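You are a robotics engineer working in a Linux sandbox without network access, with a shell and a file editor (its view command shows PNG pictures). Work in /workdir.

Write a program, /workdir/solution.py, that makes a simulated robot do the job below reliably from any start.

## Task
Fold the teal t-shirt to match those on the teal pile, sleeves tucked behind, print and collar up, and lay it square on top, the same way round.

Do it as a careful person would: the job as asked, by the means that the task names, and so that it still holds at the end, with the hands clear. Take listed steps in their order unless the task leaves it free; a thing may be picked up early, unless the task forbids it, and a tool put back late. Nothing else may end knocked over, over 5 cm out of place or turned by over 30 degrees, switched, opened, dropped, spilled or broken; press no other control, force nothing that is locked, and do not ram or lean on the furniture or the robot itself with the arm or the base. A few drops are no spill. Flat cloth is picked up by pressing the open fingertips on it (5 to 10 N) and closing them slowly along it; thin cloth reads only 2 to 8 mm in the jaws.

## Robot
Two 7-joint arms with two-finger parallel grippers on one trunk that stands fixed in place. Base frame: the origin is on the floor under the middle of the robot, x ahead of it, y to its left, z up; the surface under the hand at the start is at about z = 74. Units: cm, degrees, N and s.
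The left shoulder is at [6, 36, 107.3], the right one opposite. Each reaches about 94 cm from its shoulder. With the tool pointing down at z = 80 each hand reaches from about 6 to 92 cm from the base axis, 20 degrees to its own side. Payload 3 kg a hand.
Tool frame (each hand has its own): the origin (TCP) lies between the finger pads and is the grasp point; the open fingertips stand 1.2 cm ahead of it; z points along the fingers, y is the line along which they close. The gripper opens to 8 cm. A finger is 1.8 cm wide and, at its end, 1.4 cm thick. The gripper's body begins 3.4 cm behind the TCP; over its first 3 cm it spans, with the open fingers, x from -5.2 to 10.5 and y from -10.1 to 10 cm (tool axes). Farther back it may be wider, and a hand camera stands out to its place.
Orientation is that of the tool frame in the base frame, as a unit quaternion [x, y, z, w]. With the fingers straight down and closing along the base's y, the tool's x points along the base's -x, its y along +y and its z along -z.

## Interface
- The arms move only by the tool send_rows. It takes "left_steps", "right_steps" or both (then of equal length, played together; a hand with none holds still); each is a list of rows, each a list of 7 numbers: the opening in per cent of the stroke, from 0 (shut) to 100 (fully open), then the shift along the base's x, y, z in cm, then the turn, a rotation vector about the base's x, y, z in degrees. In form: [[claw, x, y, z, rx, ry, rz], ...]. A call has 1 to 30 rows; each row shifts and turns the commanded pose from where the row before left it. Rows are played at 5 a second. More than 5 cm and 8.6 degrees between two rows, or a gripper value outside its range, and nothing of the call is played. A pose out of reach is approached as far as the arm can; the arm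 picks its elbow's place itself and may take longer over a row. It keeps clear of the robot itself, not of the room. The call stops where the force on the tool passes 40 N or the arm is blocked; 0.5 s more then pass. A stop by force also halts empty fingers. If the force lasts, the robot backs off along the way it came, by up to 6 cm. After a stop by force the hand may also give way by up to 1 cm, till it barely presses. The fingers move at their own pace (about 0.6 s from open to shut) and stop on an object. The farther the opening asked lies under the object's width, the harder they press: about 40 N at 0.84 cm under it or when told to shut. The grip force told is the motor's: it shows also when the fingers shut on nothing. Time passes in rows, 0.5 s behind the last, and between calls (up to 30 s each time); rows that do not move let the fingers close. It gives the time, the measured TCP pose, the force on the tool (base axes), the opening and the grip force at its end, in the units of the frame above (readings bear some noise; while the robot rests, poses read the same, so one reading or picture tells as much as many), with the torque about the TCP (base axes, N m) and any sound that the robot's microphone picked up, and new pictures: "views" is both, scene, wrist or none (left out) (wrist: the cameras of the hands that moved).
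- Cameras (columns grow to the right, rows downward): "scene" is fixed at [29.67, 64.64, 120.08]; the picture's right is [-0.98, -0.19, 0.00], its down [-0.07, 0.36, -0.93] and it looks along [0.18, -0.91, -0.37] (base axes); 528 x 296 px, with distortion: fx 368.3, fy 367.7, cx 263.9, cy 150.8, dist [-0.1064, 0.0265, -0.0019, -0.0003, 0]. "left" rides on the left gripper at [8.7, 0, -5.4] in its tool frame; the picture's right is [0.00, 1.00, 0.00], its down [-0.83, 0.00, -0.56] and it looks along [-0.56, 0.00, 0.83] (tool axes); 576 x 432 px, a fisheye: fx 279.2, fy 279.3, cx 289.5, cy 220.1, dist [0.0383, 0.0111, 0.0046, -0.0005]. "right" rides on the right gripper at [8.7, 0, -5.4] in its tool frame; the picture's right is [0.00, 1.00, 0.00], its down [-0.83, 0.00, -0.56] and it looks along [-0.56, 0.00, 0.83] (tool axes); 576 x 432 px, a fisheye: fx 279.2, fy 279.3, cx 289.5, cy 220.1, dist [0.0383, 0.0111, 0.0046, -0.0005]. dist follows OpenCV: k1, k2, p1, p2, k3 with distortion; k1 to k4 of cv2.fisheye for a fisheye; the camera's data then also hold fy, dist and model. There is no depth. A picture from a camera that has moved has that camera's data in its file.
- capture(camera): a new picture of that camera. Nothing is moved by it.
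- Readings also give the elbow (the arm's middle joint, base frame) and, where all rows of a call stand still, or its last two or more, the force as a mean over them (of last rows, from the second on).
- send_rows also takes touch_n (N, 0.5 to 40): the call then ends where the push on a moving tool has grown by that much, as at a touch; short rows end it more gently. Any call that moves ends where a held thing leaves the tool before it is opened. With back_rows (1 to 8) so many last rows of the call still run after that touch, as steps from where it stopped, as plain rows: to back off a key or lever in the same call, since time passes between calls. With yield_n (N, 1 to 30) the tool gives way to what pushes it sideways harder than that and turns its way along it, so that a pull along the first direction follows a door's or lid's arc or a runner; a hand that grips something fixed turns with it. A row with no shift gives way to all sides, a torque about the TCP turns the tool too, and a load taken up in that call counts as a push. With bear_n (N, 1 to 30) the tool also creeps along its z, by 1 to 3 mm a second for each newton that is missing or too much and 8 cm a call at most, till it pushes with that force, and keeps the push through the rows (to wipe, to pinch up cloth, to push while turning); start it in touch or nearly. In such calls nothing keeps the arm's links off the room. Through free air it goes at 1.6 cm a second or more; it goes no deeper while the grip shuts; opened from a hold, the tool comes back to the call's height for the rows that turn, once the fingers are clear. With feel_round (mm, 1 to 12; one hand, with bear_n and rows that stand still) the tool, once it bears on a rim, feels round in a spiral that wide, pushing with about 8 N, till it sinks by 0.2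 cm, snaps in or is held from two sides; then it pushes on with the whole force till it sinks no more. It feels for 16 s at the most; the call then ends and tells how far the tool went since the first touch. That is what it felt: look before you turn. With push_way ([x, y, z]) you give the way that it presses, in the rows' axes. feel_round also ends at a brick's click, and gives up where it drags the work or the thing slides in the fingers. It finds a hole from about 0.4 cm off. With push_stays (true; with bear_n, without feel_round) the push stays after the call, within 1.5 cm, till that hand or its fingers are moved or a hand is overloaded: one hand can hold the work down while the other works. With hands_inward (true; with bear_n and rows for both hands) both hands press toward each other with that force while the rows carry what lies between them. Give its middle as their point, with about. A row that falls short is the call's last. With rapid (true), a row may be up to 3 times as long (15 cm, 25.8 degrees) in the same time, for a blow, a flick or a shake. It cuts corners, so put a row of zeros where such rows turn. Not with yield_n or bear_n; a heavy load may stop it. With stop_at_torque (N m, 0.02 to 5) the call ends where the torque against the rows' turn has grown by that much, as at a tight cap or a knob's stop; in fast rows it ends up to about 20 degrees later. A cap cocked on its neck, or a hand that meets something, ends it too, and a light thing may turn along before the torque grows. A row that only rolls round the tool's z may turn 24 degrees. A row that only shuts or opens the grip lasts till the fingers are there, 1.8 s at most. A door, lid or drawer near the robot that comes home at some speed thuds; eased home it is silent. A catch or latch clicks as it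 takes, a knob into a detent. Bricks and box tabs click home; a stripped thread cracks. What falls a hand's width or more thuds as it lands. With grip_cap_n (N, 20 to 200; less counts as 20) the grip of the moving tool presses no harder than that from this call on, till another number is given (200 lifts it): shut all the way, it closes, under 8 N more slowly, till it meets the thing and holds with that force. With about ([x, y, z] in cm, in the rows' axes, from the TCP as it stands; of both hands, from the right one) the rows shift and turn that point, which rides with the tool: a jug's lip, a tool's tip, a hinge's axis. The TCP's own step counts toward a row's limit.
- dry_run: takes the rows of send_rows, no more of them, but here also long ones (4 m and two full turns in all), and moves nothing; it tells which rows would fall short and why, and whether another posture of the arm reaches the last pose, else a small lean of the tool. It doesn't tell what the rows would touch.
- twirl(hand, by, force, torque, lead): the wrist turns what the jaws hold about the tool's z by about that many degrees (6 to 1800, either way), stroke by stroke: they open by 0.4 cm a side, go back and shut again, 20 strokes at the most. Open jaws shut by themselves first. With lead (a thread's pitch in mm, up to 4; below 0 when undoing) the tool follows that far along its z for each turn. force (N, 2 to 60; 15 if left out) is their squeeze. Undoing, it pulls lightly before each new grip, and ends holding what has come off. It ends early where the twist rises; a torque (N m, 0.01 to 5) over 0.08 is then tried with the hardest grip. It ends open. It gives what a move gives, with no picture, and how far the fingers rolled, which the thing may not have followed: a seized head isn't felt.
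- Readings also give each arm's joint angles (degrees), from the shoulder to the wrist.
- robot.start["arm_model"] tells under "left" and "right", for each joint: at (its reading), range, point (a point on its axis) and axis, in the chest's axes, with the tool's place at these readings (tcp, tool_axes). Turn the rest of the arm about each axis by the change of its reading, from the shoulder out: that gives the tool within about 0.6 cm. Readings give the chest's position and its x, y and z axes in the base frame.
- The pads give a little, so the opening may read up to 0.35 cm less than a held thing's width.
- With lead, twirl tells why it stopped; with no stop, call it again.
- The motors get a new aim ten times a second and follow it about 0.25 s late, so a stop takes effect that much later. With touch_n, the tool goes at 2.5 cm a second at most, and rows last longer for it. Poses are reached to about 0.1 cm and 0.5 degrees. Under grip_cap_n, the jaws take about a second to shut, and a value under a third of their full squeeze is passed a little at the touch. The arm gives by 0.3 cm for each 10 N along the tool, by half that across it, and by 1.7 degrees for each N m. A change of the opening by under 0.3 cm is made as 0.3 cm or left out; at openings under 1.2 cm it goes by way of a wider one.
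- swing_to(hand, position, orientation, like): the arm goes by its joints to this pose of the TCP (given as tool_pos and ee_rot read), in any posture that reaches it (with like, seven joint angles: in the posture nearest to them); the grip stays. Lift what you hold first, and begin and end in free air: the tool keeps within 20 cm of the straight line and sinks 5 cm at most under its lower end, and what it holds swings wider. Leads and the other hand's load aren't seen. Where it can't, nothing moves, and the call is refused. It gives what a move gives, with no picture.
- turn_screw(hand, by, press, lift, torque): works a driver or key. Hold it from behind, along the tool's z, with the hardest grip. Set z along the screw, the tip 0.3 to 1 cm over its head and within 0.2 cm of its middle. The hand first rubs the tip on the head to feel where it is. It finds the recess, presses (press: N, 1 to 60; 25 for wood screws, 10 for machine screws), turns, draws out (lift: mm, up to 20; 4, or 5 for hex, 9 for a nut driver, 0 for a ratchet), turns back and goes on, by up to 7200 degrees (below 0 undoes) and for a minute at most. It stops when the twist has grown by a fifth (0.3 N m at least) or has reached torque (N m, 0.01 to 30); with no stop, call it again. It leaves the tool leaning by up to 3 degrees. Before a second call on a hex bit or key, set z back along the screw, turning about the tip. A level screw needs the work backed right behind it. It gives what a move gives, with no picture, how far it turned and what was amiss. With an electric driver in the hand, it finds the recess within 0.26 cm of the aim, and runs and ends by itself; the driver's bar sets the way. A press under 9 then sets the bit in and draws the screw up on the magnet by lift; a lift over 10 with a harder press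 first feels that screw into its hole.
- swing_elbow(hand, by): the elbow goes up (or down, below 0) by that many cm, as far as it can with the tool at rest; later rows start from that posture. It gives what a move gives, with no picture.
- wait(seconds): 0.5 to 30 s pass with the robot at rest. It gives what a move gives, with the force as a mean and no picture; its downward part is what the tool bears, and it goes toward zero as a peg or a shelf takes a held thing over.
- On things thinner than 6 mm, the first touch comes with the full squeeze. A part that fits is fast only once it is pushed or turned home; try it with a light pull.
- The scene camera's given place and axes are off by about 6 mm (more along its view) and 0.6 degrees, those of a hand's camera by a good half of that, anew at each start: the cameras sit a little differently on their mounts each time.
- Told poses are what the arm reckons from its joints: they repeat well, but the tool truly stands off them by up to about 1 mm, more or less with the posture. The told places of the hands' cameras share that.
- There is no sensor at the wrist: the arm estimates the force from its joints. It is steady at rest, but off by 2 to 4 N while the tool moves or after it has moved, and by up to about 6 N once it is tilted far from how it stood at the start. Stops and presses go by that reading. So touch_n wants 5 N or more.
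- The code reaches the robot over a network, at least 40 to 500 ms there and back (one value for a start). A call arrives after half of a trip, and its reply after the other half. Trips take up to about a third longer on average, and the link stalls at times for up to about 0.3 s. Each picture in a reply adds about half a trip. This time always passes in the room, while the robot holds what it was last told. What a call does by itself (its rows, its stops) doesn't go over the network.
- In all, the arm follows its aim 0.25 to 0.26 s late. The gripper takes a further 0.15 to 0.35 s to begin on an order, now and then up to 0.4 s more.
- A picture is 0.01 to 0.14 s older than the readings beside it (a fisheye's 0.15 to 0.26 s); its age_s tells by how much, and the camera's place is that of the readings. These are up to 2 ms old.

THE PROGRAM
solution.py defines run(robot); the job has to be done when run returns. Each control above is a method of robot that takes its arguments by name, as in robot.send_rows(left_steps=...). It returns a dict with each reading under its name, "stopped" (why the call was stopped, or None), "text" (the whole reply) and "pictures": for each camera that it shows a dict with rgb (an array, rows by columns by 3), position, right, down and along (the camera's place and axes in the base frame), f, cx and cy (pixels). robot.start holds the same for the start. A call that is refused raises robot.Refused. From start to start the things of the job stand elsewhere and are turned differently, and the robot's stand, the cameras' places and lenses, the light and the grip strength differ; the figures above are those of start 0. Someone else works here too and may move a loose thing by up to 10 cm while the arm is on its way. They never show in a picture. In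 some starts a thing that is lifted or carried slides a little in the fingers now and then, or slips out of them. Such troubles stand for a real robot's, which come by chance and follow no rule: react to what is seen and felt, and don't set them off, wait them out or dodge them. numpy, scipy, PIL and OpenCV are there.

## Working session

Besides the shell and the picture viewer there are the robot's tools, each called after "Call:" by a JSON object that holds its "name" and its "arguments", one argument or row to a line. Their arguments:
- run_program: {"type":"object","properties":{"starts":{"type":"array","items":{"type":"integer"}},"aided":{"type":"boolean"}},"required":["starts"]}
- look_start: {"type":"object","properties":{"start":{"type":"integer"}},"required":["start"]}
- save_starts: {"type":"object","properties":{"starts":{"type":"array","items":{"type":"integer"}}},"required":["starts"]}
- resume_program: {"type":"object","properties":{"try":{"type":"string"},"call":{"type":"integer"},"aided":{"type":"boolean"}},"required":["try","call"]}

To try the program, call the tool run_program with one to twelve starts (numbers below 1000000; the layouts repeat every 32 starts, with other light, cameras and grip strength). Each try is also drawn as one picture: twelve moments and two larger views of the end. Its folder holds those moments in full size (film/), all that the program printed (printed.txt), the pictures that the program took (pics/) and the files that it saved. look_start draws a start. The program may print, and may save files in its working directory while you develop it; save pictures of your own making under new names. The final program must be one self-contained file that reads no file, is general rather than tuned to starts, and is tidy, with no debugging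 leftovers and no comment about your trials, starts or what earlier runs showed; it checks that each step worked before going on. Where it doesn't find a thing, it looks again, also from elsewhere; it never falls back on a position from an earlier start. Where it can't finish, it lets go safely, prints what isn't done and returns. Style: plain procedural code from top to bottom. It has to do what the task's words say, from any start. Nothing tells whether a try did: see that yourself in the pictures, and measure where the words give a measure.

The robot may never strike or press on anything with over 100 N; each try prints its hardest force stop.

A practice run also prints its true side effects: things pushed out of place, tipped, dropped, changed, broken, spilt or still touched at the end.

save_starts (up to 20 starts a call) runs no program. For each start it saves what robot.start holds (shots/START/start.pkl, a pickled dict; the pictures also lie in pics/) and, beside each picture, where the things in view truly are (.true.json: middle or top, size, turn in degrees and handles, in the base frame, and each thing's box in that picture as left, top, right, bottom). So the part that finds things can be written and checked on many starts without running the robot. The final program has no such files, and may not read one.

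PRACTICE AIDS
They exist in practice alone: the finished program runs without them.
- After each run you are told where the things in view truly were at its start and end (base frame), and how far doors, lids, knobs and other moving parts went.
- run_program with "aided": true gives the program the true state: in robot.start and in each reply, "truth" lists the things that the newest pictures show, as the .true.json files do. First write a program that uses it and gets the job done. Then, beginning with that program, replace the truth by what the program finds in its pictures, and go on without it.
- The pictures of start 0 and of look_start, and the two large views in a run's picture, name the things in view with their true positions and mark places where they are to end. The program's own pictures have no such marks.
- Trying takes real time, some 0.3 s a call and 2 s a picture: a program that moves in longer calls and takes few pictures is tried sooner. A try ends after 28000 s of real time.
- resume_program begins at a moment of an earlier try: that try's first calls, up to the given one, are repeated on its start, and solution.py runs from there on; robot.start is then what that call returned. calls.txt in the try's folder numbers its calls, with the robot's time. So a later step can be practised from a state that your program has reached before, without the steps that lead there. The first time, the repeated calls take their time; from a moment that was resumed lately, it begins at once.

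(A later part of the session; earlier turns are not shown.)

View /workdir/pics/m.png

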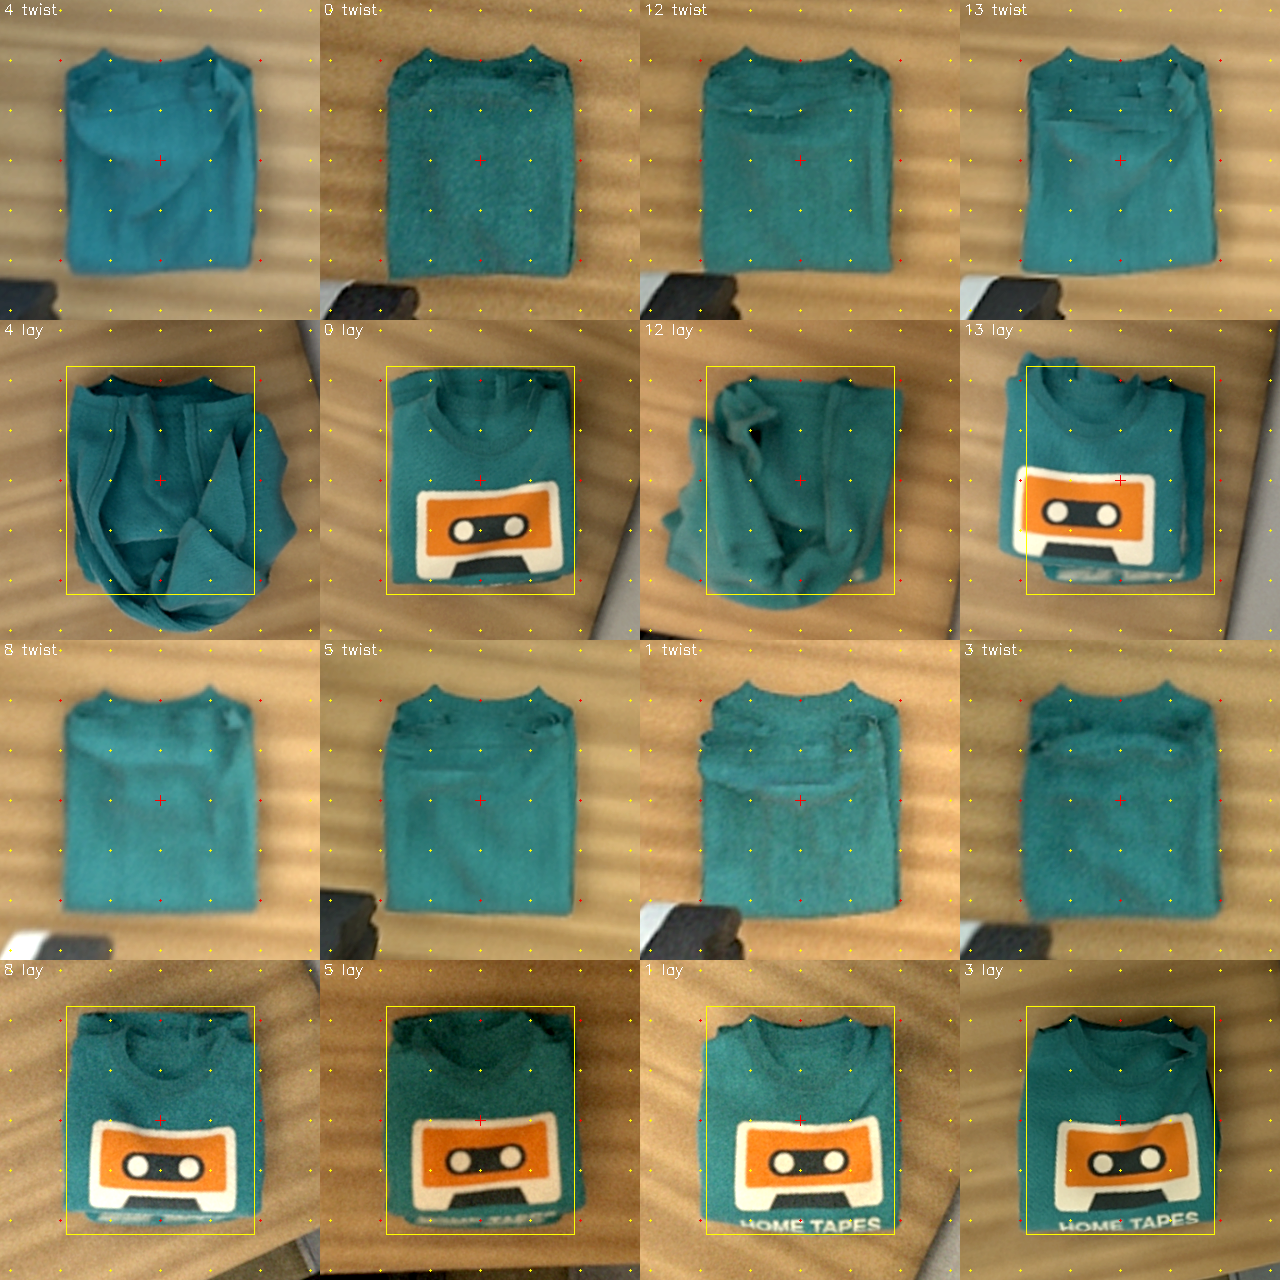

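View /workdir/pics/m2.png

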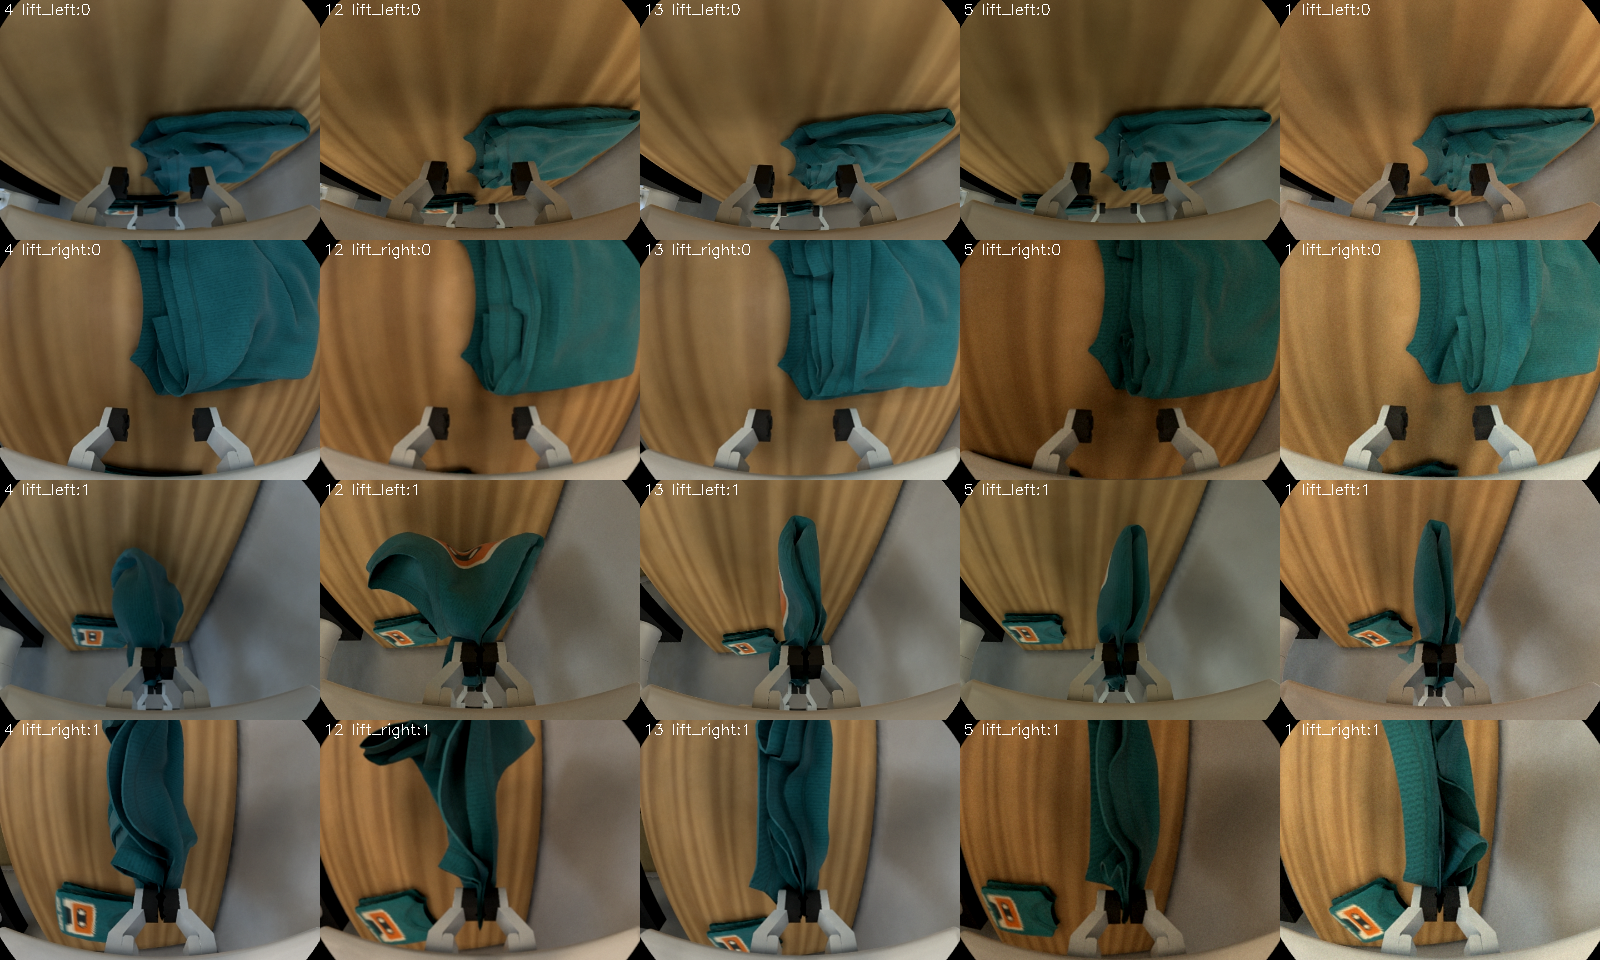

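```bash
cd /workdir/dev; wc -l main.py; cat main.py
```

```text
616 main.py
"""Folds the teal t-shirt like those on the teal pile and lays it on top.

The shirt lies print down. Its sides are folded in and its hem is folded up to the shoulders.
The packet is turned round on the table, lifted by its crease and laid over the pile from the
far edge to the near one, which brings the print and the collar up.

A pose is [x, y, z of the fingertips, yaw, pitch, roll, opening], in cm and degrees.
A frame lies on a garment: u runs from its hem or crease towards the collar, v to the left.
"""
from contextlib import suppress

import cv2
import numpy as np
from scipy.spatial import cKDTree
from scipy.spatial.transform import Rotation

TABLE = 74.0
FINGERTIP = 1.2
HANDS = ('left', 'right')
SIDE = {'left': 1, 'right': -1}
DOWN = Rotation.from_quat([0, 1, 0, 0])
LOOKOUT = {'left': np.array([46., 12, 119, 0, 15, 0, 8]), 'right': np.array([46., -32, 116, 0, 15, 0, 8])}
SPAN = (21.8, 70.6)
CELL = 0.15
GRID = np.stack(np.meshgrid(np.arange(8, 100, CELL), np.arange(-76, 52, CELL)), -1)
V = dict(force=10, un=2.2, du=-0.5, near=(3., 0.6, 0.3), far=(3., 0.3, 0.3), fn=0.1, ff=0.7, k=0.85, zn=0.9, zf=1.5, roll=19, open=2.0, sweep=2.0, maxroll=6,
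         hin=2.1, hyaw=80, hp=32, hem=(3.5, 0.7, 0.5), hc=0.8, hz=2.6, hk=0.75, hopen=2.5, hsweep=1.0, hroll=0, tf=9, extra=1.0,
         fp=6, views='wrist', gx=66, lp=-18, rp=15, cin=1.9, corner=(4.5, 0.9, 0.8), cend=0.3, over=1.0, cz=1.9, copen=2.6, csweep=2.8, croll=0)

readings = {}
aim = {}


class Trouble(Exception):
    """A step did not work."""


# ---------------------------------------------------------------- moving

def attitude(pose):
    return Rotation.from_euler('ZYX', pose[3:6], degrees=True) * DOWN


def tcp(pose):
    return pose[:3] - attitude(pose).apply([0, 0, FINGERTIP])


def changed(pose, shift=(0, 0, 0), opening=None):
    return np.r_[pose[:3] + shift, pose[3:6], pose[6] if opening is None else opening]


def note(reply):
    """Keeps the readings of a reply and the poses that they give."""
    readings.update(reply)
    for hand in HANDS:
        turn = Rotation.from_quat(readings[hand + '_ee_rot'])
        angles = (turn * DOWN.inv()).as_euler('ZYX', degrees=True)
        old = aim.get(hand, LOOKOUT[hand])
        angles[0] = old[3] + (angles[0] - old[3] + 180) % 360 - 180
        aim[hand] = np.r_[readings[hand + '_tool_pos'] + turn.apply([0, 0, FINGERTIP]), angles, old[6]]
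    if reply.get('stopped'):
        raise Trouble(reply['stopped'])
    return reply.get('pictures')


def play(robot, paths, views=None, **options):
    """Sends one row for each pose of the hands' paths. For pictures the hands first come to rest."""
    paths = {hand: path + path[-1:] * (3 if views else 0) for hand, path in paths.items()}
    count = len(next(iter(paths.values())))
    for first in range(0, count, 30):
        for hand, path in paths.items():
            rows = options[hand + '_steps'] = []
            for pose in path[first:first + 30]:
                turn = (attitude(pose) * attitude(aim[hand]).inv()).as_rotvec(degrees=True)
                rows.append(np.r_[np.clip(pose[6] * 12.5, 0, 100), tcp(pose) - tcp(aim[hand]), turn].tolist())
                aim[hand] = pose
        if views and first + 30 >= count:
            options['views'] = views
        goals = dict(aim)
        pictures = note(robot.send_rows(**options))
        for hand in paths:
            if np.linalg.norm((aim[hand] - goals[hand])[:2 if 'bear_n' in options else 3]) > 2:
                raise Trouble('the %s hand fell short of its goal' % hand)
    return pictures


def move(robot, plans, step=4.0, views=None):
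    """Takes the hands together through their lists of poses, along straight lines."""
    paths = {hand: [aim[hand]] for hand in plans}
    for goals in zip(*plans.values()):
        legs = [(path, path[-1], goal) for path, goal in zip(paths.values(), goals)]
        count = 1 + int(max(max(np.linalg.norm(tcp(b) - tcp(a)) / step, np.linalg.norm((b - a)[3:6]) / 7) for _, a, b in legs))
        for path, a, b in legs:
            path += [changed(a + (b - a) * k / count, opening=b[6]) for k in range(1, count + 1)]
    return play(robot, {hand: path[1:] for hand, path in paths.items()}, views)


def take_posture(robot, hand, pose, joints):
    reply = robot.swing_to(hand=hand, position=tcp(pose).tolist(), orientation=attitude(pose).as_quat().tolist(), like=joints)
    aim[hand] = pose
    note(reply)


def withdraw(robot, *hands):
    """Takes the hands from free air to their lookouts, with the elbows upright again."""
    for hand in hands:
        take_posture(robot, hand, LOOKOUT[hand], [8, -12, 4, 115, 0, 92, 12])


def arc(start, end, rise, count):
    """Half an ellipse from one pose to another; a rise of 1 makes it a half circle."""
    path = []
    for t in np.linspace(0, np.pi, count + 1)[1:]:
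        pose = start + (end - start) * (1 - np.cos(t)) / 2
        pose[2] = start[2] + (end - start)[2] * t / np.pi + rise * np.linalg.norm((end - start)[:2]) / 2 * np.sin(t)
        path.append(pose)
    return path


def stretch(hand, pose):
    """The distance from shoulder to wrist that a pose needs."""
    along = attitude(pose).apply([0, 0, 1])
    d = tcp(pose) - 20.7 * along - [6, 36 * SIDE[hand], 107.3]
    return np.hypot(d @ along, np.linalg.norm(np.cross(d, along)) - 8.8)


def within_reach(hand, pose, *leans):
    """Changes the pose by steps of those leans (yaw, pitch, roll) till the arm can take it."""
    steps = [sign * np.r_[0, 0, 0, lean, 0] for lean in leans for sign in (1, -1)]
    for _ in range(30):
        if stretch(hand, pose) > SPAN[1]:
            pose = min((pose + step for step in steps), key=lambda p: stretch(hand, p))
    return pose


# ---------------------------------------------------------------- seeing

def axes(angle):
    c, s = np.cos(np.radians(angle)), np.sin(np.radians(angle))
    return np.array([[c, s], [-s, c]])


def way(frame, u, v):
    return np.r_[np.array([u, v]) @ axes(frame['angle']), 0]


def at(frame, u, v, z):
    return np.r_[frame['origin'], z] + way(frame, u, v)


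def middle(frame, z=0):
    return at(frame, frame['length'] / 2, 0, z)


def local(frame, points):
    return (points[..., :2] - frame['origin']) @ axes(frame['angle']).T


def cells(points):
    return np.round((points[..., :2] - GRID[0, 0]) / CELL).astype(np.int32)


def inside(outline):
    return cv2.fillPoly(np.zeros(GRID.shape[:2], np.uint8), [cells(outline)], 1) > 0


def top_view(picture, z, grid=GRID):
    """What a hand's camera shows at the grid's points on the level z."""
    d = np.dstack([grid, np.full(grid.shape[:2], z)]) - picture['position']
    x, y = d @ picture['right'], d @ picture['down']
    r = np.hypot(x, y) + 1e-9
    t = np.arctan2(r, d @ picture['along'])
    scale = t * np.polyval([*picture['dist'][::-1], 1], t * t) / r
    columns, rows = picture['cx'] + picture['f'] * x * scale, picture['cy'] + picture['fy'] * y * scale
    smooth = cv2.GaussianBlur(picture['rgb'].astype(np.float32), (0, 0), 0.7)
    return cv2.remap(smooth, columns.astype(np.float32), rows.astype(np.float32), cv2.INTER_LINEAR)


def tealness(image):
    cool = (image[..., 1] + image[..., 2]) / 2
    return (cool - image[..., 0]) / (cool + image[..., 0] + 8)


def teal_outlines(picture, z):
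    """The outlines of the teal things that are large enough to be shirts, the largest first."""
    image = top_view(picture, z)
    teal = tealness(image)
    green = (image[..., 1] - image[..., 2]) / (image[..., 1] + image[..., 2] + 8)
    cloth, wood = teal > 0.18, teal < -0.08
    if not cloth.any() or not wood.any():
        return []
    mask = (teal > 0.55 * np.median(teal[cloth]) + 0.45 * np.median(teal[wood])) & (green < np.median(green[cloth]) + 0.1)
    mask = cv2.morphologyEx(mask.astype(np.uint8), cv2.MORPH_OPEN, np.ones((3, 3), np.uint8))
    contours = cv2.findContours(mask, cv2.RETR_EXTERNAL, cv2.CHAIN_APPROX_NONE)[0]
    outlines = [GRID[c[:, 0, 1], c[:, 0, 0]].astype(np.float32) for c in contours]
    return sorted((o for o in outlines if cv2.contourArea(o) > 100), key=cv2.contourArea, reverse=True)


def fit_frame(outline, angle, part=(0.1, 0.8), share=0.5):
    """Fits a frame to an outline's sides over that part of its length; u runs along the
    right side for a share of 0, along the left one for 1."""
    points = GRID[inside(outline)]
    weights = np.array([share, 1 - share])
    for _ in range(4):
        p = points @ axes(angle).T
        u = p[:, 0].min() + np.ptp(p[:, 0]) * np.linspace(*part, 24)
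        cuts = [p[abs(p[:, 0] - a) < CELL, 1] for a in u]
        sides = np.array([[cut.max(), cut.min()] for cut in cuts])
        slopes = np.median(sides[8:] - sides[:-8], axis=0) / (u[8] - u[0])
        angle += np.degrees(np.arctan(slopes @ weights))
    left, right = np.median(sides, axis=0)
    start = np.median([p[abs(p[:, 1] - v) < CELL, 0].min() for v in right + (left - right) * np.linspace(0.1, 0.9, 17)])
    origin = np.array([start, weights @ [left, right]]) @ axes(angle)
    return dict(origin=origin, angle=angle, width=left - right, length=p[:, 0].max() - start, outline=outline)


def shirt_angle(outline):
    """An open shirt is symmetric, and its sleeves lie nearer to the collar than to the hem."""
    p = outline[::4] - GRID[inside(outline)].mean(0)
    tree = cKDTree(p)
    angle = min(range(180), key=lambda a: tree.query((p @ axes(a).T * [1, -1]) @ axes(a))[0].mean())
    p = p @ axes(angle).T
    return angle if p[np.argmax(abs(p[:, 1])), 0] > 0 else angle - 180


def box_angle(outline, guess):
    return guess + (cv2.minAreaRect(outline)[2] - guess + 45) % 90 - 45


def side_at(frame, u, side):
    p = local(frame, frame['outline'])
    return side * np.max(side * p[abs(p[:, 0] - u) < 0.5, 1])


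def find_walls(picture):
    """Where the wood ends: x at the wall behind the table, y at the wall to its right."""
    teal = tealness(top_view(picture, TABLE))
    xs, ys = GRID[0, :, 0], GRID[:, 0, 1]
    ahead = abs(ys - picture['position'][1]) < 12
    wood = teal < 0.7 * np.percentile(teal[ahead][:, (xs > 45) & (xs < 75)], 15)
    back = xs[wood[ahead].mean(0) > 0.4].max()
    return back, ys[wood[:, (xs > back - 22) & (xs < back - 8)].mean(1) > 0.5].min()


def offset_seen(picture, outline, point):
    """How far the cloth round a point of its outline lies from there; None if it is gone."""
    half, search = 40, 20
    i, j = cells(point)
    clear_of_fingers = dict(picture, rgb=picture['rgb'][:int(picture['cy']) + 70])
    teal = tealness(top_view(clear_of_fingers, point[2], GRID[j - half:j + half + 1, i - half:i + half + 1]))
    seen = (teal > 0.15).astype(np.float32) - (teal < -0.05)
    expected = np.pad(inside(outline), search)[j - half:j + half + 2 * search + 1, i - half:i + half + 2 * search + 1]
    score = cv2.matchTemplate(expected.astype(np.float32) * 2 - 1, seen, cv2.TM_CCORR) / (abs(seen).sum() + 1)
    _, best, _, place = cv2.minMaxLoc(score - 0.0004 * np.hypot(*np.mgrid[-search:search + 1, -search:search + 1]))
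    shift = search - np.array(place)
    return np.r_[shift * CELL, 0] if best > 0.82 and abs(shift).max() < search else None


def look_at_shirt(robot, z, last=None):
    """The outline of the shirt: the one nearest to where it was last, or the largest."""
    for shift in ([0, 0, 0], [-4, -8, 4], [4, 10, 4]):
        outlines = teal_outlines(move(robot, {'left': [changed(LOOKOUT['left'], shift)]}, views='wrist')['left'], z)
        if last is not None:
            outlines = sorted(outlines, key=lambda o: np.linalg.norm(o.mean(0) - last[:2]))
        if outlines and cv2.contourArea(outlines[0]) > 280 and (last is None or np.linalg.norm(outlines[0].mean(0) - last[:2]) < 25):
            return outlines[0]
    raise Trouble('the shirt is not to be seen')


def look_at_pile(robot, point, wall, top):
    """Looks from straight above the pile; gives its frame and the picture."""
    for shift in ([0, 0, 0], [0, 4, 8], [6, 8, 12]):
        above = np.r_[point[0] + 6, max(point[1], wall + 13), top + 30, 0, 22, 0, 8]
        picture = move(robot, {'right': [changed(above, shift)]}, views='wrist')['right']
        for outline in sorted(teal_outlines(picture, top - 0.8), key=lambda o: o[:, 1].mean())[:1]:
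            hull = cv2.convexHull(outline)[:, 0]
            if 280 < cv2.contourArea(hull) < 900:
                return fit_frame(hull, box_angle(hull, 0)), picture
    raise Trouble('the pile is not to be seen')


def pile_height(frame, pictures):
    """The level on which two pictures agree best about the pile's print."""
    u, v = np.meshgrid(np.arange(2, frame['length'] - 4, 0.2), np.arange(-6, 6, 0.2))
    grid = frame['origin'] + np.dstack([u, v]) @ axes(frame['angle'])
    return max(np.arange(TABLE + 1, TABLE + 14, 0.2), key=lambda z: np.corrcoef([tealness(top_view(p, z, grid)).ravel() for p in pictures])[0, 1])


def survey(robot):
    """Finds the walls and the pile, with its height."""
    first = move(robot, {hand: [LOOKOUT[hand]] for hand in HANDS}, views='wrist')['right']
    back, wall = find_walls(first)
    outlines = teal_outlines(first, TABLE + 3)
    point = min((o.mean(0) for o in outlines), key=lambda p: p[1], default=LOOKOUT['right'])
    pile, above = look_at_pile(robot, point, wall, TABLE + 4)
    aside = move(robot, {'right': [changed(aim['right'], [0, 14, 0])]}, views='wrist')['right']
    top = pile_height(pile, (above, aside)) + 0.7
    move(robot, {'right': [LOOKOUT['right']]})
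    return dict(pile, top=top, back=back, wall=wall)


# ---------------------------------------------------------------- holding cloth

def holds(hand):
    return 0.08 < readings[hand + '_grip_width'] < 2


def pinch(robot, poses, outward, steps):
    """Presses the open fingertips down and draws the outer one to the inner one. The hand
    rolls so that the outer finger stays lower by the cloth's step."""
    move(robot, {hand: [changed(pose, [0, 0, 2.5]), changed(pose, [0, 0, 0.7])] for hand, pose in poses.items()}, step=2)
    paths = {}
    for hand, pose in poses.items():
        paths[hand] = [aim[hand]] * 7
        for done in np.minimum(np.arange(1, 8) / 5, 1):
            row = changed(aim[hand], -closing_line(pose[3], outward) * (pose[6] / 2 - 0.15) * done, pose[6] * (1 - done))
            row[5] += np.clip(roll_for(pose[3], outward, steps[hand], row[6]) - pose[5], -V['maxroll'] / 2, V['maxroll'] / 2)
            paths[hand].append(row)
    try:
        play(robot, paths, bear_n=V['force'], push_way=[0, 0, -1])
    except Trouble:
        play(robot, {hand: [changed(aim[hand], opening=0)] * 3 for hand in poses})


def closing_line(yaw, outward):
    """The way from the inner finger to the outer one."""
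    line = np.r_[axes(yaw)[1], 0]
    return line * np.sign(line @ outward)


def roll_for(yaw, outward, step, opening):
    return -np.sign(outward[:2] @ axes(yaw)[1]) * np.degrees(step / (opening + 2.8))


def grasp(robot, outline, spots, outward):
    """Takes the cloth by its edge. A spot is the point on the edge, yaw and pitch, the opening,
    the gap between the edge and the outer finger, and the cloth's step. Gives the offsets at
    which a close look found the spots."""
    poses, hovers = {}, {}
    for hand, (point, yaw, pitch, opening, gap, step) in spots.items():
        pose = np.r_[point + closing_line(yaw, outward) * (gap - opening / 2), yaw, pitch, roll_for(yaw, outward, step, opening), opening]
        poses[hand] = within_reach(hand, pose, (2, 0, 0), (0, 1, 0))
        hovers[hand] = changed(poses[hand], attitude(poses[hand]).apply([0, 0, -4.5]))
    pictures = move(robot, {hand: [changed(pose, [0, 0, 5]), pose] for hand, pose in hovers.items()}, views='wrist')
    offsets = {hand: offset_seen(pictures[hand], outline, spots[hand][0]) for hand in spots}
    if any(offset is None for offset in offsets.values()):
        raise Trouble('the shirt no longer lies where it was seen')
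    if np.linalg.norm(np.ptp([pose[:2] for pose in poses.values()], axis=0)) < 20:
        offsets = dict.fromkeys(spots, np.mean(list(offsets.values()), axis=0))
    poses = {hand: changed(pose, offsets[hand]) for hand, pose in poses.items()}
    for inward in (0.0, 0.3, 0.8, 1.0):
        poses = {hand: changed(pose, -outward * inward, pose[6] + inward) for hand, pose in poses.items()}
        pinch(robot, poses, outward, {hand: spots[hand][5] for hand in poses})
        poses = {hand: pose for hand, pose in poses.items() if not holds(hand)}
        if not poses:
            return offsets
        move(robot, {hand: [changed(aim[hand], [0, 0, 2.5])] for hand in poses})
    raise Trouble('the cloth gives no hold')


def let_go(robot):
    """Lowers whatever is held, opens the hands and takes them back to their lookouts."""
    holding = [hand for hand in HANDS if holds(hand) and aim[hand][6] == 0]
    if holding:
        drop = max(0, min(aim[hand][2] - TABLE - (12 if aim[hand][1] < -18 else 3) for hand in holding))
        with suppress(Trouble):
            move(robot, {hand: [changed(aim[hand], [0, 0, -drop])] for hand in holding}, step=2)
    play(robot, {hand: [changed(aim[hand], opening=max(3, aim[hand][6]))] * 3 for hand in HANDS})
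    for hand in 2 * sorted(HANDS, key=lambda hand: -aim[hand][0]):
        with suppress(Trouble, robot.Refused):
            move(robot, {hand: [changed(aim[hand], [0, 0, max(0, TABLE + 14 - aim[hand][2])])]})
            withdraw(robot, hand)
    if any(np.linalg.norm((aim[hand] - LOOKOUT[hand])[:3]) > 2 for hand in HANDS):
        raise Trouble('the hands cannot go back')


def attempt(robot, step, *arguments):
    """Tells whether the step ran through; if not, the hands are empty and back at their lookouts."""
    try:
        step(robot, *arguments)
        return True
    except (Trouble, robot.Refused) as trouble:
        print('Looking again:', trouble)
        let_go(robot)
        return False


def release_path(pose, onward, opening, sweep):
    """Opens a little and strokes the upright end of the cloth over with the trailing finger."""
    stations = [(0, 0), (0.3, 0), (0.6, 0), (0.3 + sweep / 2, 0), (sweep, 0), (sweep + 0.1, 1), (sweep + 0.2, 2), (sweep + 0.3, 3)]
    return [changed(pose, onward * s + [0, 0, z], opening) for s, z in stations]


# ---------------------------------------------------------------- the steps

def overhang(frame, side, line):
    """For each hand, the point (u, v) of the side's edge that it has to fold over v = line."""
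    far, near = HANDS[::side]
    p = local(frame, frame['outline'])
    upper = p[p[:, 0] > frame['length'] * 0.55]
    tip = upper[np.argmax(side * upper[:, 1])]
    edges = {near: (V['un'], side_at(frame, V['un'], side)), far: (tip[0] + V['du'], tip[1])}
    return {hand: edge for hand, edge in edges.items() if side * (edge[1] - line) > 2.2}


def fold_side(robot, frame, side, line, edges):
    """Folds a side over v = line: one hand takes the hem's corner, the other the sleeve's tip."""
    near = HANDS[::side][1]
    outward = way(frame, 0, side)
    spots = {hand: (at(frame, *edge, TABLE + 0.3), frame['angle'], 0, *V['near' if hand == near else 'far']) for hand, edge in edges.items()}
    offsets = grasp(robot, frame['outline'], spots, outward)
    paths = {}
    for hand in edges:
        slack, height, roll = (V['fn'], V['zn'], 0) if hand == near else (V['ff'], V['zf'] + 0.4 * (side < 0), side * V['roll'])
        end = changed(aim[hand], way(frame, 0, 2 * (line + side * slack - local(frame, aim[hand][:3] - offsets[hand])[1])) + [0, 0, height])
        end[3:6] = frame['angle'], V['fp'] * (hand != near), roll
        end[3:6] = within_reach(hand, changed(end, -outward * (V['sweep'] + 0.3)), (0, 0, 1))[3:6]
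        paths[hand] = arc(aim[hand], end, V['k'], 20) + release_path(end, -outward, V['open'], V['sweep'])
    play(robot, paths)
    plans = {}
    for hand in edges:
        if hand == near:
            plans[hand] = [changed(aim[hand], -outward * 6), changed(aim[hand], [2, 0, 2] - outward * 14), LOOKOUT[hand]]
        else:
            up = changed(aim[hand], [0, 0, 8])
            plans[hand] = [up, np.r_[up[:3] + [-4, 0, 14] + outward * 30, frame['angle'], 0, 0, 8], LOOKOUT[hand]]
    move(robot, plans)


def fold_sides(robot, pile):
    """Folds both sides in, each measured from the opposite edge. Gives the strip's frame."""
    outline = look_at_shirt(robot, TABLE + 0.3)
    frame = fit_frame(outline, shirt_angle(outline), (0.05, 0.48))
    width = pile['width'] + 0.3
    for side, part, line in ((1, (0.05, 0.48), (frame['width'] + width) / 2), (-1, (0.1, 0.8), -width)):
        for _ in range(5):
            frame = fit_frame(outline, frame['angle'], part, share=(1 - side) / 2)
            edges = overhang(frame, side, line)
            if not edges:
                break
            attempt(robot, fold_side, frame, side, line, edges)
            outline = look_at_shirt(robot, TABLE + 0.5, outline.mean(0))
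        else:
            raise Trouble('a side of the shirt does not stay folded')
    return fit_frame(outline, frame['angle'])


def fold_hem(robot, strip, pile):
    """Lays the hem on the shoulders; the hands lean apart so that the arms have room."""
    ahead = way(strip, 1, 0)
    left, right = side_at(strip, 2.5, 1), side_at(strip, 2.5, -1)
    half = max(7.1, (left - right) / 2 - V['hin'])
    spots = {hand: (at(strip, 0, (left + right) / 2 + SIDE[hand] * half, TABLE + 0.6), V['hyaw'] * SIDE[hand], V['hp'], *V['hem']) for hand in HANDS}
    for hand, (point, yaw, pitch, opening, _, _) in spots.items():
        take_posture(robot, hand, np.r_[point + way(strip, 10, 7 * SIDE[hand]) + [0, 0, 11], yaw, pitch, 0, opening], [45, 20, 0, 145, 90, 20, 15])
    offsets = grasp(robot, strip['outline'], spots, -ahead)
    crease = strip['length'] - pile['length'] - V['extra'] - V['hc']
    travel = {hand: 2 * (crease - local(strip, aim[hand][:3] - offsets[hand])[0]) for hand in HANDS}
    tow = at(strip, strip['length'], 0, 0)[0] + 11 - pile['back']
    if tow > 0:
        move(robot, {hand: [changed(aim[hand], [0, 0, 1]), changed(aim[hand], [0, 0, 1] - ahead * tow)] for hand in HANDS}, step=1.2)
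    paths = {}
    for hand in HANDS:
        end = changed(aim[hand], ahead * travel[hand])
        end[2], end[5] = TABLE + V['hz'], -SIDE[hand] * V['hroll']
        end[3:6] = within_reach(hand, changed(end, ahead * (V['hsweep'] + 0.3)), (0, 0, 1))[3:6]
        paths[hand] = arc(aim[hand], end, V['hk'], 28)
    play(robot, paths)
    move(robot, {hand: release_path(aim[hand], ahead, V['hopen'], V['hsweep']) for hand in HANDS}, step=1.2)
    move(robot, {hand: [changed(aim[hand], [0, SIDE[hand], 6]), changed(aim[hand], [(55 - aim[hand][0]) / 2, 9 * SIDE[hand], 15])] for hand in HANDS})
    withdraw(robot, 'right', 'left')


def fold_in_half(robot, strip, pile):
    """Gives the packet's frame, with its origin on the crease."""
    for _ in range(4):
        attempt(robot, fold_hem, strip, pile)
        frame = fit_frame(look_at_shirt(robot, TABLE + 1.2, at(strip, 0.65 * strip['length'], 0, 0)), strip['angle'])
        if frame['length'] < pile['length'] + 6:
            return frame
        if frame['length'] < strip['length'] - 5:
            break
        strip = frame
    raise Trouble('the hem does not lie on the shoulders')


def turn_packet(robot, packet, goal):
    """Presses the open fingertips on the packet and twists it to the goal, with its crease far."""
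    start = np.r_[at(packet, packet['length'] * 0.45, 0, TABLE + 1.6), packet['angle'] + 180, 0, 0, 8]
    move(robot, {'left': [changed(LOOKOUT['left'], [0, 18, 0])]})
    take_posture(robot, 'right', changed(start, [0, 0, 14]), [15, 20, 20, 130, 0, 30, 35 - start[3]])
    move(robot, {'right': [changed(start, [0, 0, 1])]})
    play(robot, {'right': [aim['right']] * 7}, bear_n=V['tf'])
    start = aim['right']
    step = np.r_[goal - start[:2], 0, -start[3], 0, 0, 0]
    count = 3 + int(max(abs(step[3]) / 7.5, np.linalg.norm(step[:2]) / 0.8))
    play(robot, {'right': [start + step * k / count for k in range(1, count + 1)]}, bear_n=V['tf'])
    move(robot, {'right': [changed(aim['right'], [0, 0, 2]), changed(aim['right'], [0, 0, 14])]})
    withdraw(robot, 'right')


def look_at_packet(robot, last, angle):
    outline = look_at_shirt(robot, TABLE + 1.2, last)
    return fit_frame(outline, box_angle(outline, angle))


def turn_round(robot, packet, pile):
    """Gives the packet's frame once it lies beside the pile with its crease far."""
    goal = np.array([V['gx'], max(-6, middle(pile)[1] + 32)])
    for _ in range(4):
        if abs(packet['angle'] + 180) < 15 and np.linalg.norm(middle(packet)[:2] - goal) < 7:
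            return packet
        if attempt(robot, turn_packet, packet, goal):
            packet = look_at_packet(robot, goal, -180)
        else:
            packet = look_at_packet(robot, middle(packet), packet['angle'])
    raise Trouble('the folded shirt does not turn round')


def over_pile(pile, half, u, z, roll):
    """Both hands' poses at u over the pile, kept within reach and off the wall, and the
    distance to the left by which they have to miss for that."""
    left = np.r_[at(pile, u, half, z), pile['angle'] - 90, V['lp'], roll, 0]
    right = np.r_[at(pile, u, -half, z), pile['angle'] - 90, V['rp'], roll, 0]
    room = right[1] - pile['wall'] - 6
    right[4] = np.clip(3 * (room - 3), 0, right[4])
    left[4] -= V['rp'] - right[4]
    if room < 4:
        right[3] = -90 + np.clip(pile['angle'], -max(0, 5 * room), max(0, 5 * room))
    aside = np.r_[0.0, max(0, -room), 0, 0, 0, 0, 0]
    for _ in range(90):
        if stretch('right', right + aside) < SPAN[0] and right[5] > -25:
            right[5] -= 1
        if stretch('left', left + aside) > SPAN[1]:
            if left[4] > -40:
                left[4] -= 1
            elif left[5] < 25:
                left[5] += 1
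            else:
                aside[1] += 0.2
    return {'left': left + aside, 'right': right + aside, 'miss': aside[1]}


def shoulder_line(packet, half):
    """How far the packet reaches from its crease at that distance from its middle."""
    p = local(packet, packet['outline'])
    return np.mean([p[abs(p[:, 1] - v) < 0.4, 0].max() for v in (-half, half)])


def lift_packet(robot, packet, pile):
    """Takes shoulders and hem together at both corners and lifts the packet till it hangs."""
    outward = way(packet, 1, 0)
    half = max(7.3, packet['width'] / 2 - V['cin'])
    end = shoulder_line(packet, half)
    pitches = {'left': V['lp'], 'right': V['rp']}
    spots = {hand: (at(packet, end, -SIDE[hand] * half, TABLE + 0.9), packet['angle'] + 90, pitches[hand], *V['corner']) for hand in HANDS}
    for hand, joints in (('left', [10, 30, 20, 120, 0, 30, -65]), ('right', [0, 30, 25, 120, 20, 30, 75])):
        point, yaw, pitch, opening, _, _ = spots[hand]
        take_posture(robot, hand, np.r_[point + [0, 7 * SIDE[hand], 11], yaw, pitch, 0, opening], joints)
    grasp(robot, packet['outline'], spots, outward)
    packet['hanging'] = end + V['corner'][1] - V['corner'][0]
    rise = pile['top'] + packet['hanging'] + 4 - aim['left'][2]
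    turns = np.linspace(0, np.pi / 2, 17)[1:]
    play(robot, {hand: [changed(aim[hand], -outward * 8 * (1 - np.cos(t)) + [0, 0, rise * np.sin(t)]) for t in turns] for hand in HANDS}, views=V.get('views'))
    if not all(holds(hand) for hand in HANDS):
        raise Trouble('the folded shirt slipped out of the fingers')


def lay_packet(robot, packet, pile):
    """Sets the hanging crease on the pile's near edge and draws the collar to its far edge."""
    half = np.linalg.norm((aim['left'] - aim['right'])[:2]) / 2
    top, hanging = pile['top'], packet['hanging']
    start = (pile['length'] - packet['length']) / 2
    end = np.r_[start + hanging + V['cend'], 0, top + V['cz'], 0, 0, 0, 0]
    ahead = np.array([1, 0, 0])

    def follow(stations, step, opening=0, views=None):
        poses = [over_pile(pile, half, *station) for station in stations]
        move(robot, {hand: [changed(both[hand], opening=opening) for both in poses] for hand in HANDS}, step, views)

    follow([(start - V['over'], top + hanging + 4, -10)], 2.0, views=V.get('views'))
    slope = np.linspace([start, top + hanging, -10], [end[0] - 2, end[2] + 1.5, V['croll']], 5)
    follow([*slope, (end[0], end[2], V['croll'])], 1.3)
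    stroke = [(pose[0], pose[2], V['croll']) for pose in release_path(end, ahead, 0, V['csweep'])]
    follow(stroke, 1.2, V['copen'])
    left, right = changed(aim['left'], [-3, 2, 8], 8), changed(aim['right'], [-3, 1, 8], 8)
    move(robot, {'left': [left, changed(left, [-3, 18, 8])], 'right': [right, changed(right, [-3, 7, 8])]})
    withdraw(robot, 'left', 'right')


def do_job(robot):
    pile = survey(robot)
    strip = fold_sides(robot, pile)
    packet = fold_in_half(robot, strip, pile)
    for _ in range(3):
        packet = turn_round(robot, packet, pile)
        pile.update(look_at_pile(robot, middle(pile), pile['wall'], pile['top'])[0])
        if attempt(robot, lift_packet, packet, pile):
            break
        packet = look_at_packet(robot, middle(packet), packet['angle'])
    else:
        raise Trouble('the folded shirt cannot be lifted')
    lay_packet(robot, packet, pile)
    look_at_pile(robot, middle(pile), pile['wall'], pile['top'] + 1.5)


def run(robot):
    note(robot.start)
    try:
        do_job(robot)
    except (Trouble, robot.Refused) as trouble:
        print('Not done, the shirt does not lie folded on the pile:', trouble)
        try:
            let_go(robot)
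        except (Trouble, robot.Refused) as trouble:
            print('The hands could not be taken back:', trouble)
```

```bash
cd /workdir/dev; cat hook.py; cat ids.py | head -50; cat v.py; cat res.py; cat res2.py; cat lg.py; ls /workdir /workdir/dev; ls -d /workdir/tries/* 2>/dev/null | tail -20
```

```text
import json, time, os
TAG = ['start']
class Logged:
    def __init__(self, robot):
        self._r = robot; self.start = robot.start; self.Refused = robot.Refused
        self.n = 0; self.t0 = time.time(); self.f = open('log.jsonl', 'w')
        self.put('start', {}, robot.start)
    def put(self, name, kw, r):
        d = {k: v for k, v in r.items() if k not in ('pictures', 'arm_model')}
        d.update(n=self.n, call=name, tag=TAG[0], wall=round(time.time() - self.t0), kw={k: v for k, v in kw.items() if 'steps' not in k})
        self.f.write(json.dumps(d, default=lambda o: np.asarray(o).tolist()) + '\n'); self.f.flush()
    def __getattr__(self, name):
        def call(**kw):
            r = getattr(self._r, name)(**kw); self.n += 1; self.put(name, kw, r)
            for t in (r.get('truth') or []) if r.get('pictures') else []:
                if 'band' in str(t): open('truth.txt', 'a').write(json.dumps([self.n, TAG[0], t], default=lambda o: np.asarray(o).tolist()) + '\n')
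            for c, p in (r.get('pictures') or {}).items():
                fn = 'p%03d_%s_%s' % (self.n, TAG[0], c)
                cv2.imwrite(fn + '.png', p['rgb'][:, :, ::-1])
                json.dump({k: v for k, v in p.items() if k != 'rgb'}, open(fn + '.json', 'w'), default=lambda o: np.asarray(o).tolist())
            return r
        return call
def dbg(*a):
    with open('dbg.txt', 'a') as f: print(TAG[0], *a, file=f)
def _fr(f): return ' '.join('%s=%s' % (k[:3], np.round(v, 1)) for k, v in f.items() if np.size(v) < 4)
def _wrap(name, before=None, after=None):
    if name not in globals(): return
    f = globals()[name]
    def g(*a, **k):
        if before: before(*a, **k)
        r = f(*a, **k)
        if after: after(r, *a, **k)
        return r
    globals()[name] = g
def _tag(t):
    def b(*a, **k): TAG[0] = t
    return b
def _side(robot, frame, side, *a): TAG[0] = 'side1' if side > 0 else 'side2'
_wrap('fold_side', _side)
for _n, _t in (('fold_hem', 'half'), ('turn_packet', 'twist'), ('lift_packet', 'lift'), ('lay_packet', 'lay')): _wrap(_n, _tag(_t))
_wrap('fit_frame', None, lambda r, *a, **k: dbg('frame', _fr(r)))
_wrap('survey', None, lambda r, *a, **k: dbg('survey', _fr(r)))
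_wrap('offset_seen', None, lambda r, *a: dbg('offset', None if r is None else r[:2].round(1)))
_wrap('pinch', None, lambda r, robot, poses, *a: dbg('pinch', *['%s%.2f z%.2f' % (h[0], readings[h + '_grip_width'], aim[h][2]) for h in poses]))
_run = run
def run(robot):
    import faulthandler; faulthandler.dump_traceback_later(2100, exit=True, file=open('watchdog.txt', 'w'))
    s = start_id(robot)
    if 'V' in globals(): V.update(VARIANTS.get(s, {})); dbg(VARIANTS.get(s, {}))
    (EXPERIMENT if 'EXPERIMENT' in globals() else _run)(Logged(robot))
IDS = {0: [50.99, 19.96], 1: [47.14, 21.16], 2: [51.46, 24.91], 3: [62.33, 23.11], 4: [45.14, 26.39], 5: [49.67, 20.78], 6: [59.9, 33.7], 7: [60.82, 22.28], 8: [58.38, 19.93], 9: [47.16, 25.26], 10: [60.87, 23.94], 11: [53.62, 24.35], 12: [49.44, 24.58], 13: [48.59, 20.89], 14: [63.77, 22.3], 15: [46.84, 27.31]}
def start_id(robot):
    p = robot.start['left_tool_pos']
    return min(IDS, key=lambda s: abs(IDS[s][0]-p[0])+abs(IDS[s][1]-p[1]))
VARIANTS={}
# result sheet: rows = stages, columns = starts.  usage: res.py run stage,stage starts...
import sys,glob,re,os
from vis import *

run=sys.argv[1]; stages=sys.argv[2].split(','); S=sys.argv[3:]
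def frames(d,tag):
    return [[float(x) for x in re.findall(r'-?\d+\.?\d*',l.split('frame')[1])] for l in open(d+'/dbg.txt') if l.startswith(tag+' frame')]
rows=[]
for st in stages:
    row=[]
    for s in S:
        d='/workdir/runs/%s_start%s'%(run,s); im=np.zeros((320,320,3),'u1')
        try:
            if st=='film':
                A=cv2.imread(d+'/film.png'); im=cv2.resize(A[620:980,140:500],(320,320))
            else:
                cam='right' if st=='lay' else 'left'
                f=sorted(glob.glob(d+'/p*_%s_%s.png'%(st,cam)))[-1]
                x,y,a,w,L=[q for q in frames(d,'start' if st=='lay' else st) if (st!='lay' or q[4]<30) and (st!='twist' or abs(q[2])>90)][-1 if st!='lay' else 0][:5]
                c=np.array([x,y])+L/2*np.array([np.cos(np.radians(a)),np.sin(np.radians(a))]); h=24 if st=='side2' else 16
                A=ortho(load(f),{'lay':79.0,'side2':74.5}.get(st,75.3),c,a,h,h,h/160)
                im=cv2.resize(np.clip((A.astype('f4')-30)*1.7,0,255).astype('u1'),(320,320))
                if st=='lay': cv2.rectangle(im,(160-94,160-114),(160+94,160+114),(0,255,255),1)
        except Exception as e: print(s,st,repr(e))
        cv2.putText(im,'%s %s'%(s,st),(3,14),0,0.5,(255,255,255),1); row.append(im)
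    rows.append(np.hstack(row))
cv2.imwrite('/workdir/pics/m.png',np.vstack(rows))
# raw-picture sheet: res2.py run pattern[:idx],pattern starts...
import sys,glob,cv2,numpy as np
rows=[]
for st in sys.argv[2].split(','):
    pat,_,k=st.partition(':'); row=[]
    for s in sys.argv[3:]:
        f=sorted(glob.glob('/workdir/runs/%s_start%s/p*_%s.png'%(sys.argv[1],s,pat)))
        try: im=cv2.resize(cv2.imread(f[int(k or -1)]),(320,240))
        except Exception: im=np.zeros((240,320,3),'u1')
        im=np.clip((im.astype('f4')-15)*1.4,0,255).astype('u1'); cv2.putText(im,s+' '+st,(3,14),0,0.5,(255,255,255),1); row.append(im)
    rows.append(np.hstack(row))
cv2.imwrite('/workdir/pics/m2.png',np.vstack(rows))
import sys,json
from kin import clear
L=[json.loads(l) for l in open('/workdir/runs/'+sys.argv[1]+'/log.jsonl')]
a,b=(int(sys.argv[2]),int(sys.argv[3])) if len(sys.argv)>2 else (0,999)
S={}
for d in L:
    S.update(d)
    if not a<=d['n']<=b: continue
    print(d['n'],d['tag'],d['call'][:5],*[f"| {[round(x,1) for x in d.get(h+'_tool_pos')[:2]]} {d[h+'_tool_pos'][2]} w{d.get(h+'_grip_width')} F{d.get(h+'_wrist_force',[0]*3)[2]} q{[round(x) for x in d.get(h+'_joint angles',[])]}".replace(', ',',') for h in ('left','right') if h+'_tool_pos' in d], *clear(S['left_joint angles'],S['right_joint angles'])[:4], (d.get('stopped') or '')[:90], *[x[:200] for x in d.get('text','').split('\n') if 'short' in x or 'leant' in x])
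/workdir:
dev
pics
runs
shots
solution.py
start0

/workdir/dev:
air.py
c2.py
core.py
crop.py
dbg.py
e1.py
e2.py
e3.py
e4.py
e5.py
e6.py
e7.py
e8.py
fake.py
hook.py
ids.py
kin.py
last.py
lg.py
lib.py
main.py
main_v1.py
mont.py
orth.py
piles.py
res.py
res2.py
sim.py
t_col.py
t_k.py
t_k2.py
t_k3.py
t_k4.py
t_op.py
t_p.py
t_w.py
v.py
vis.py
```

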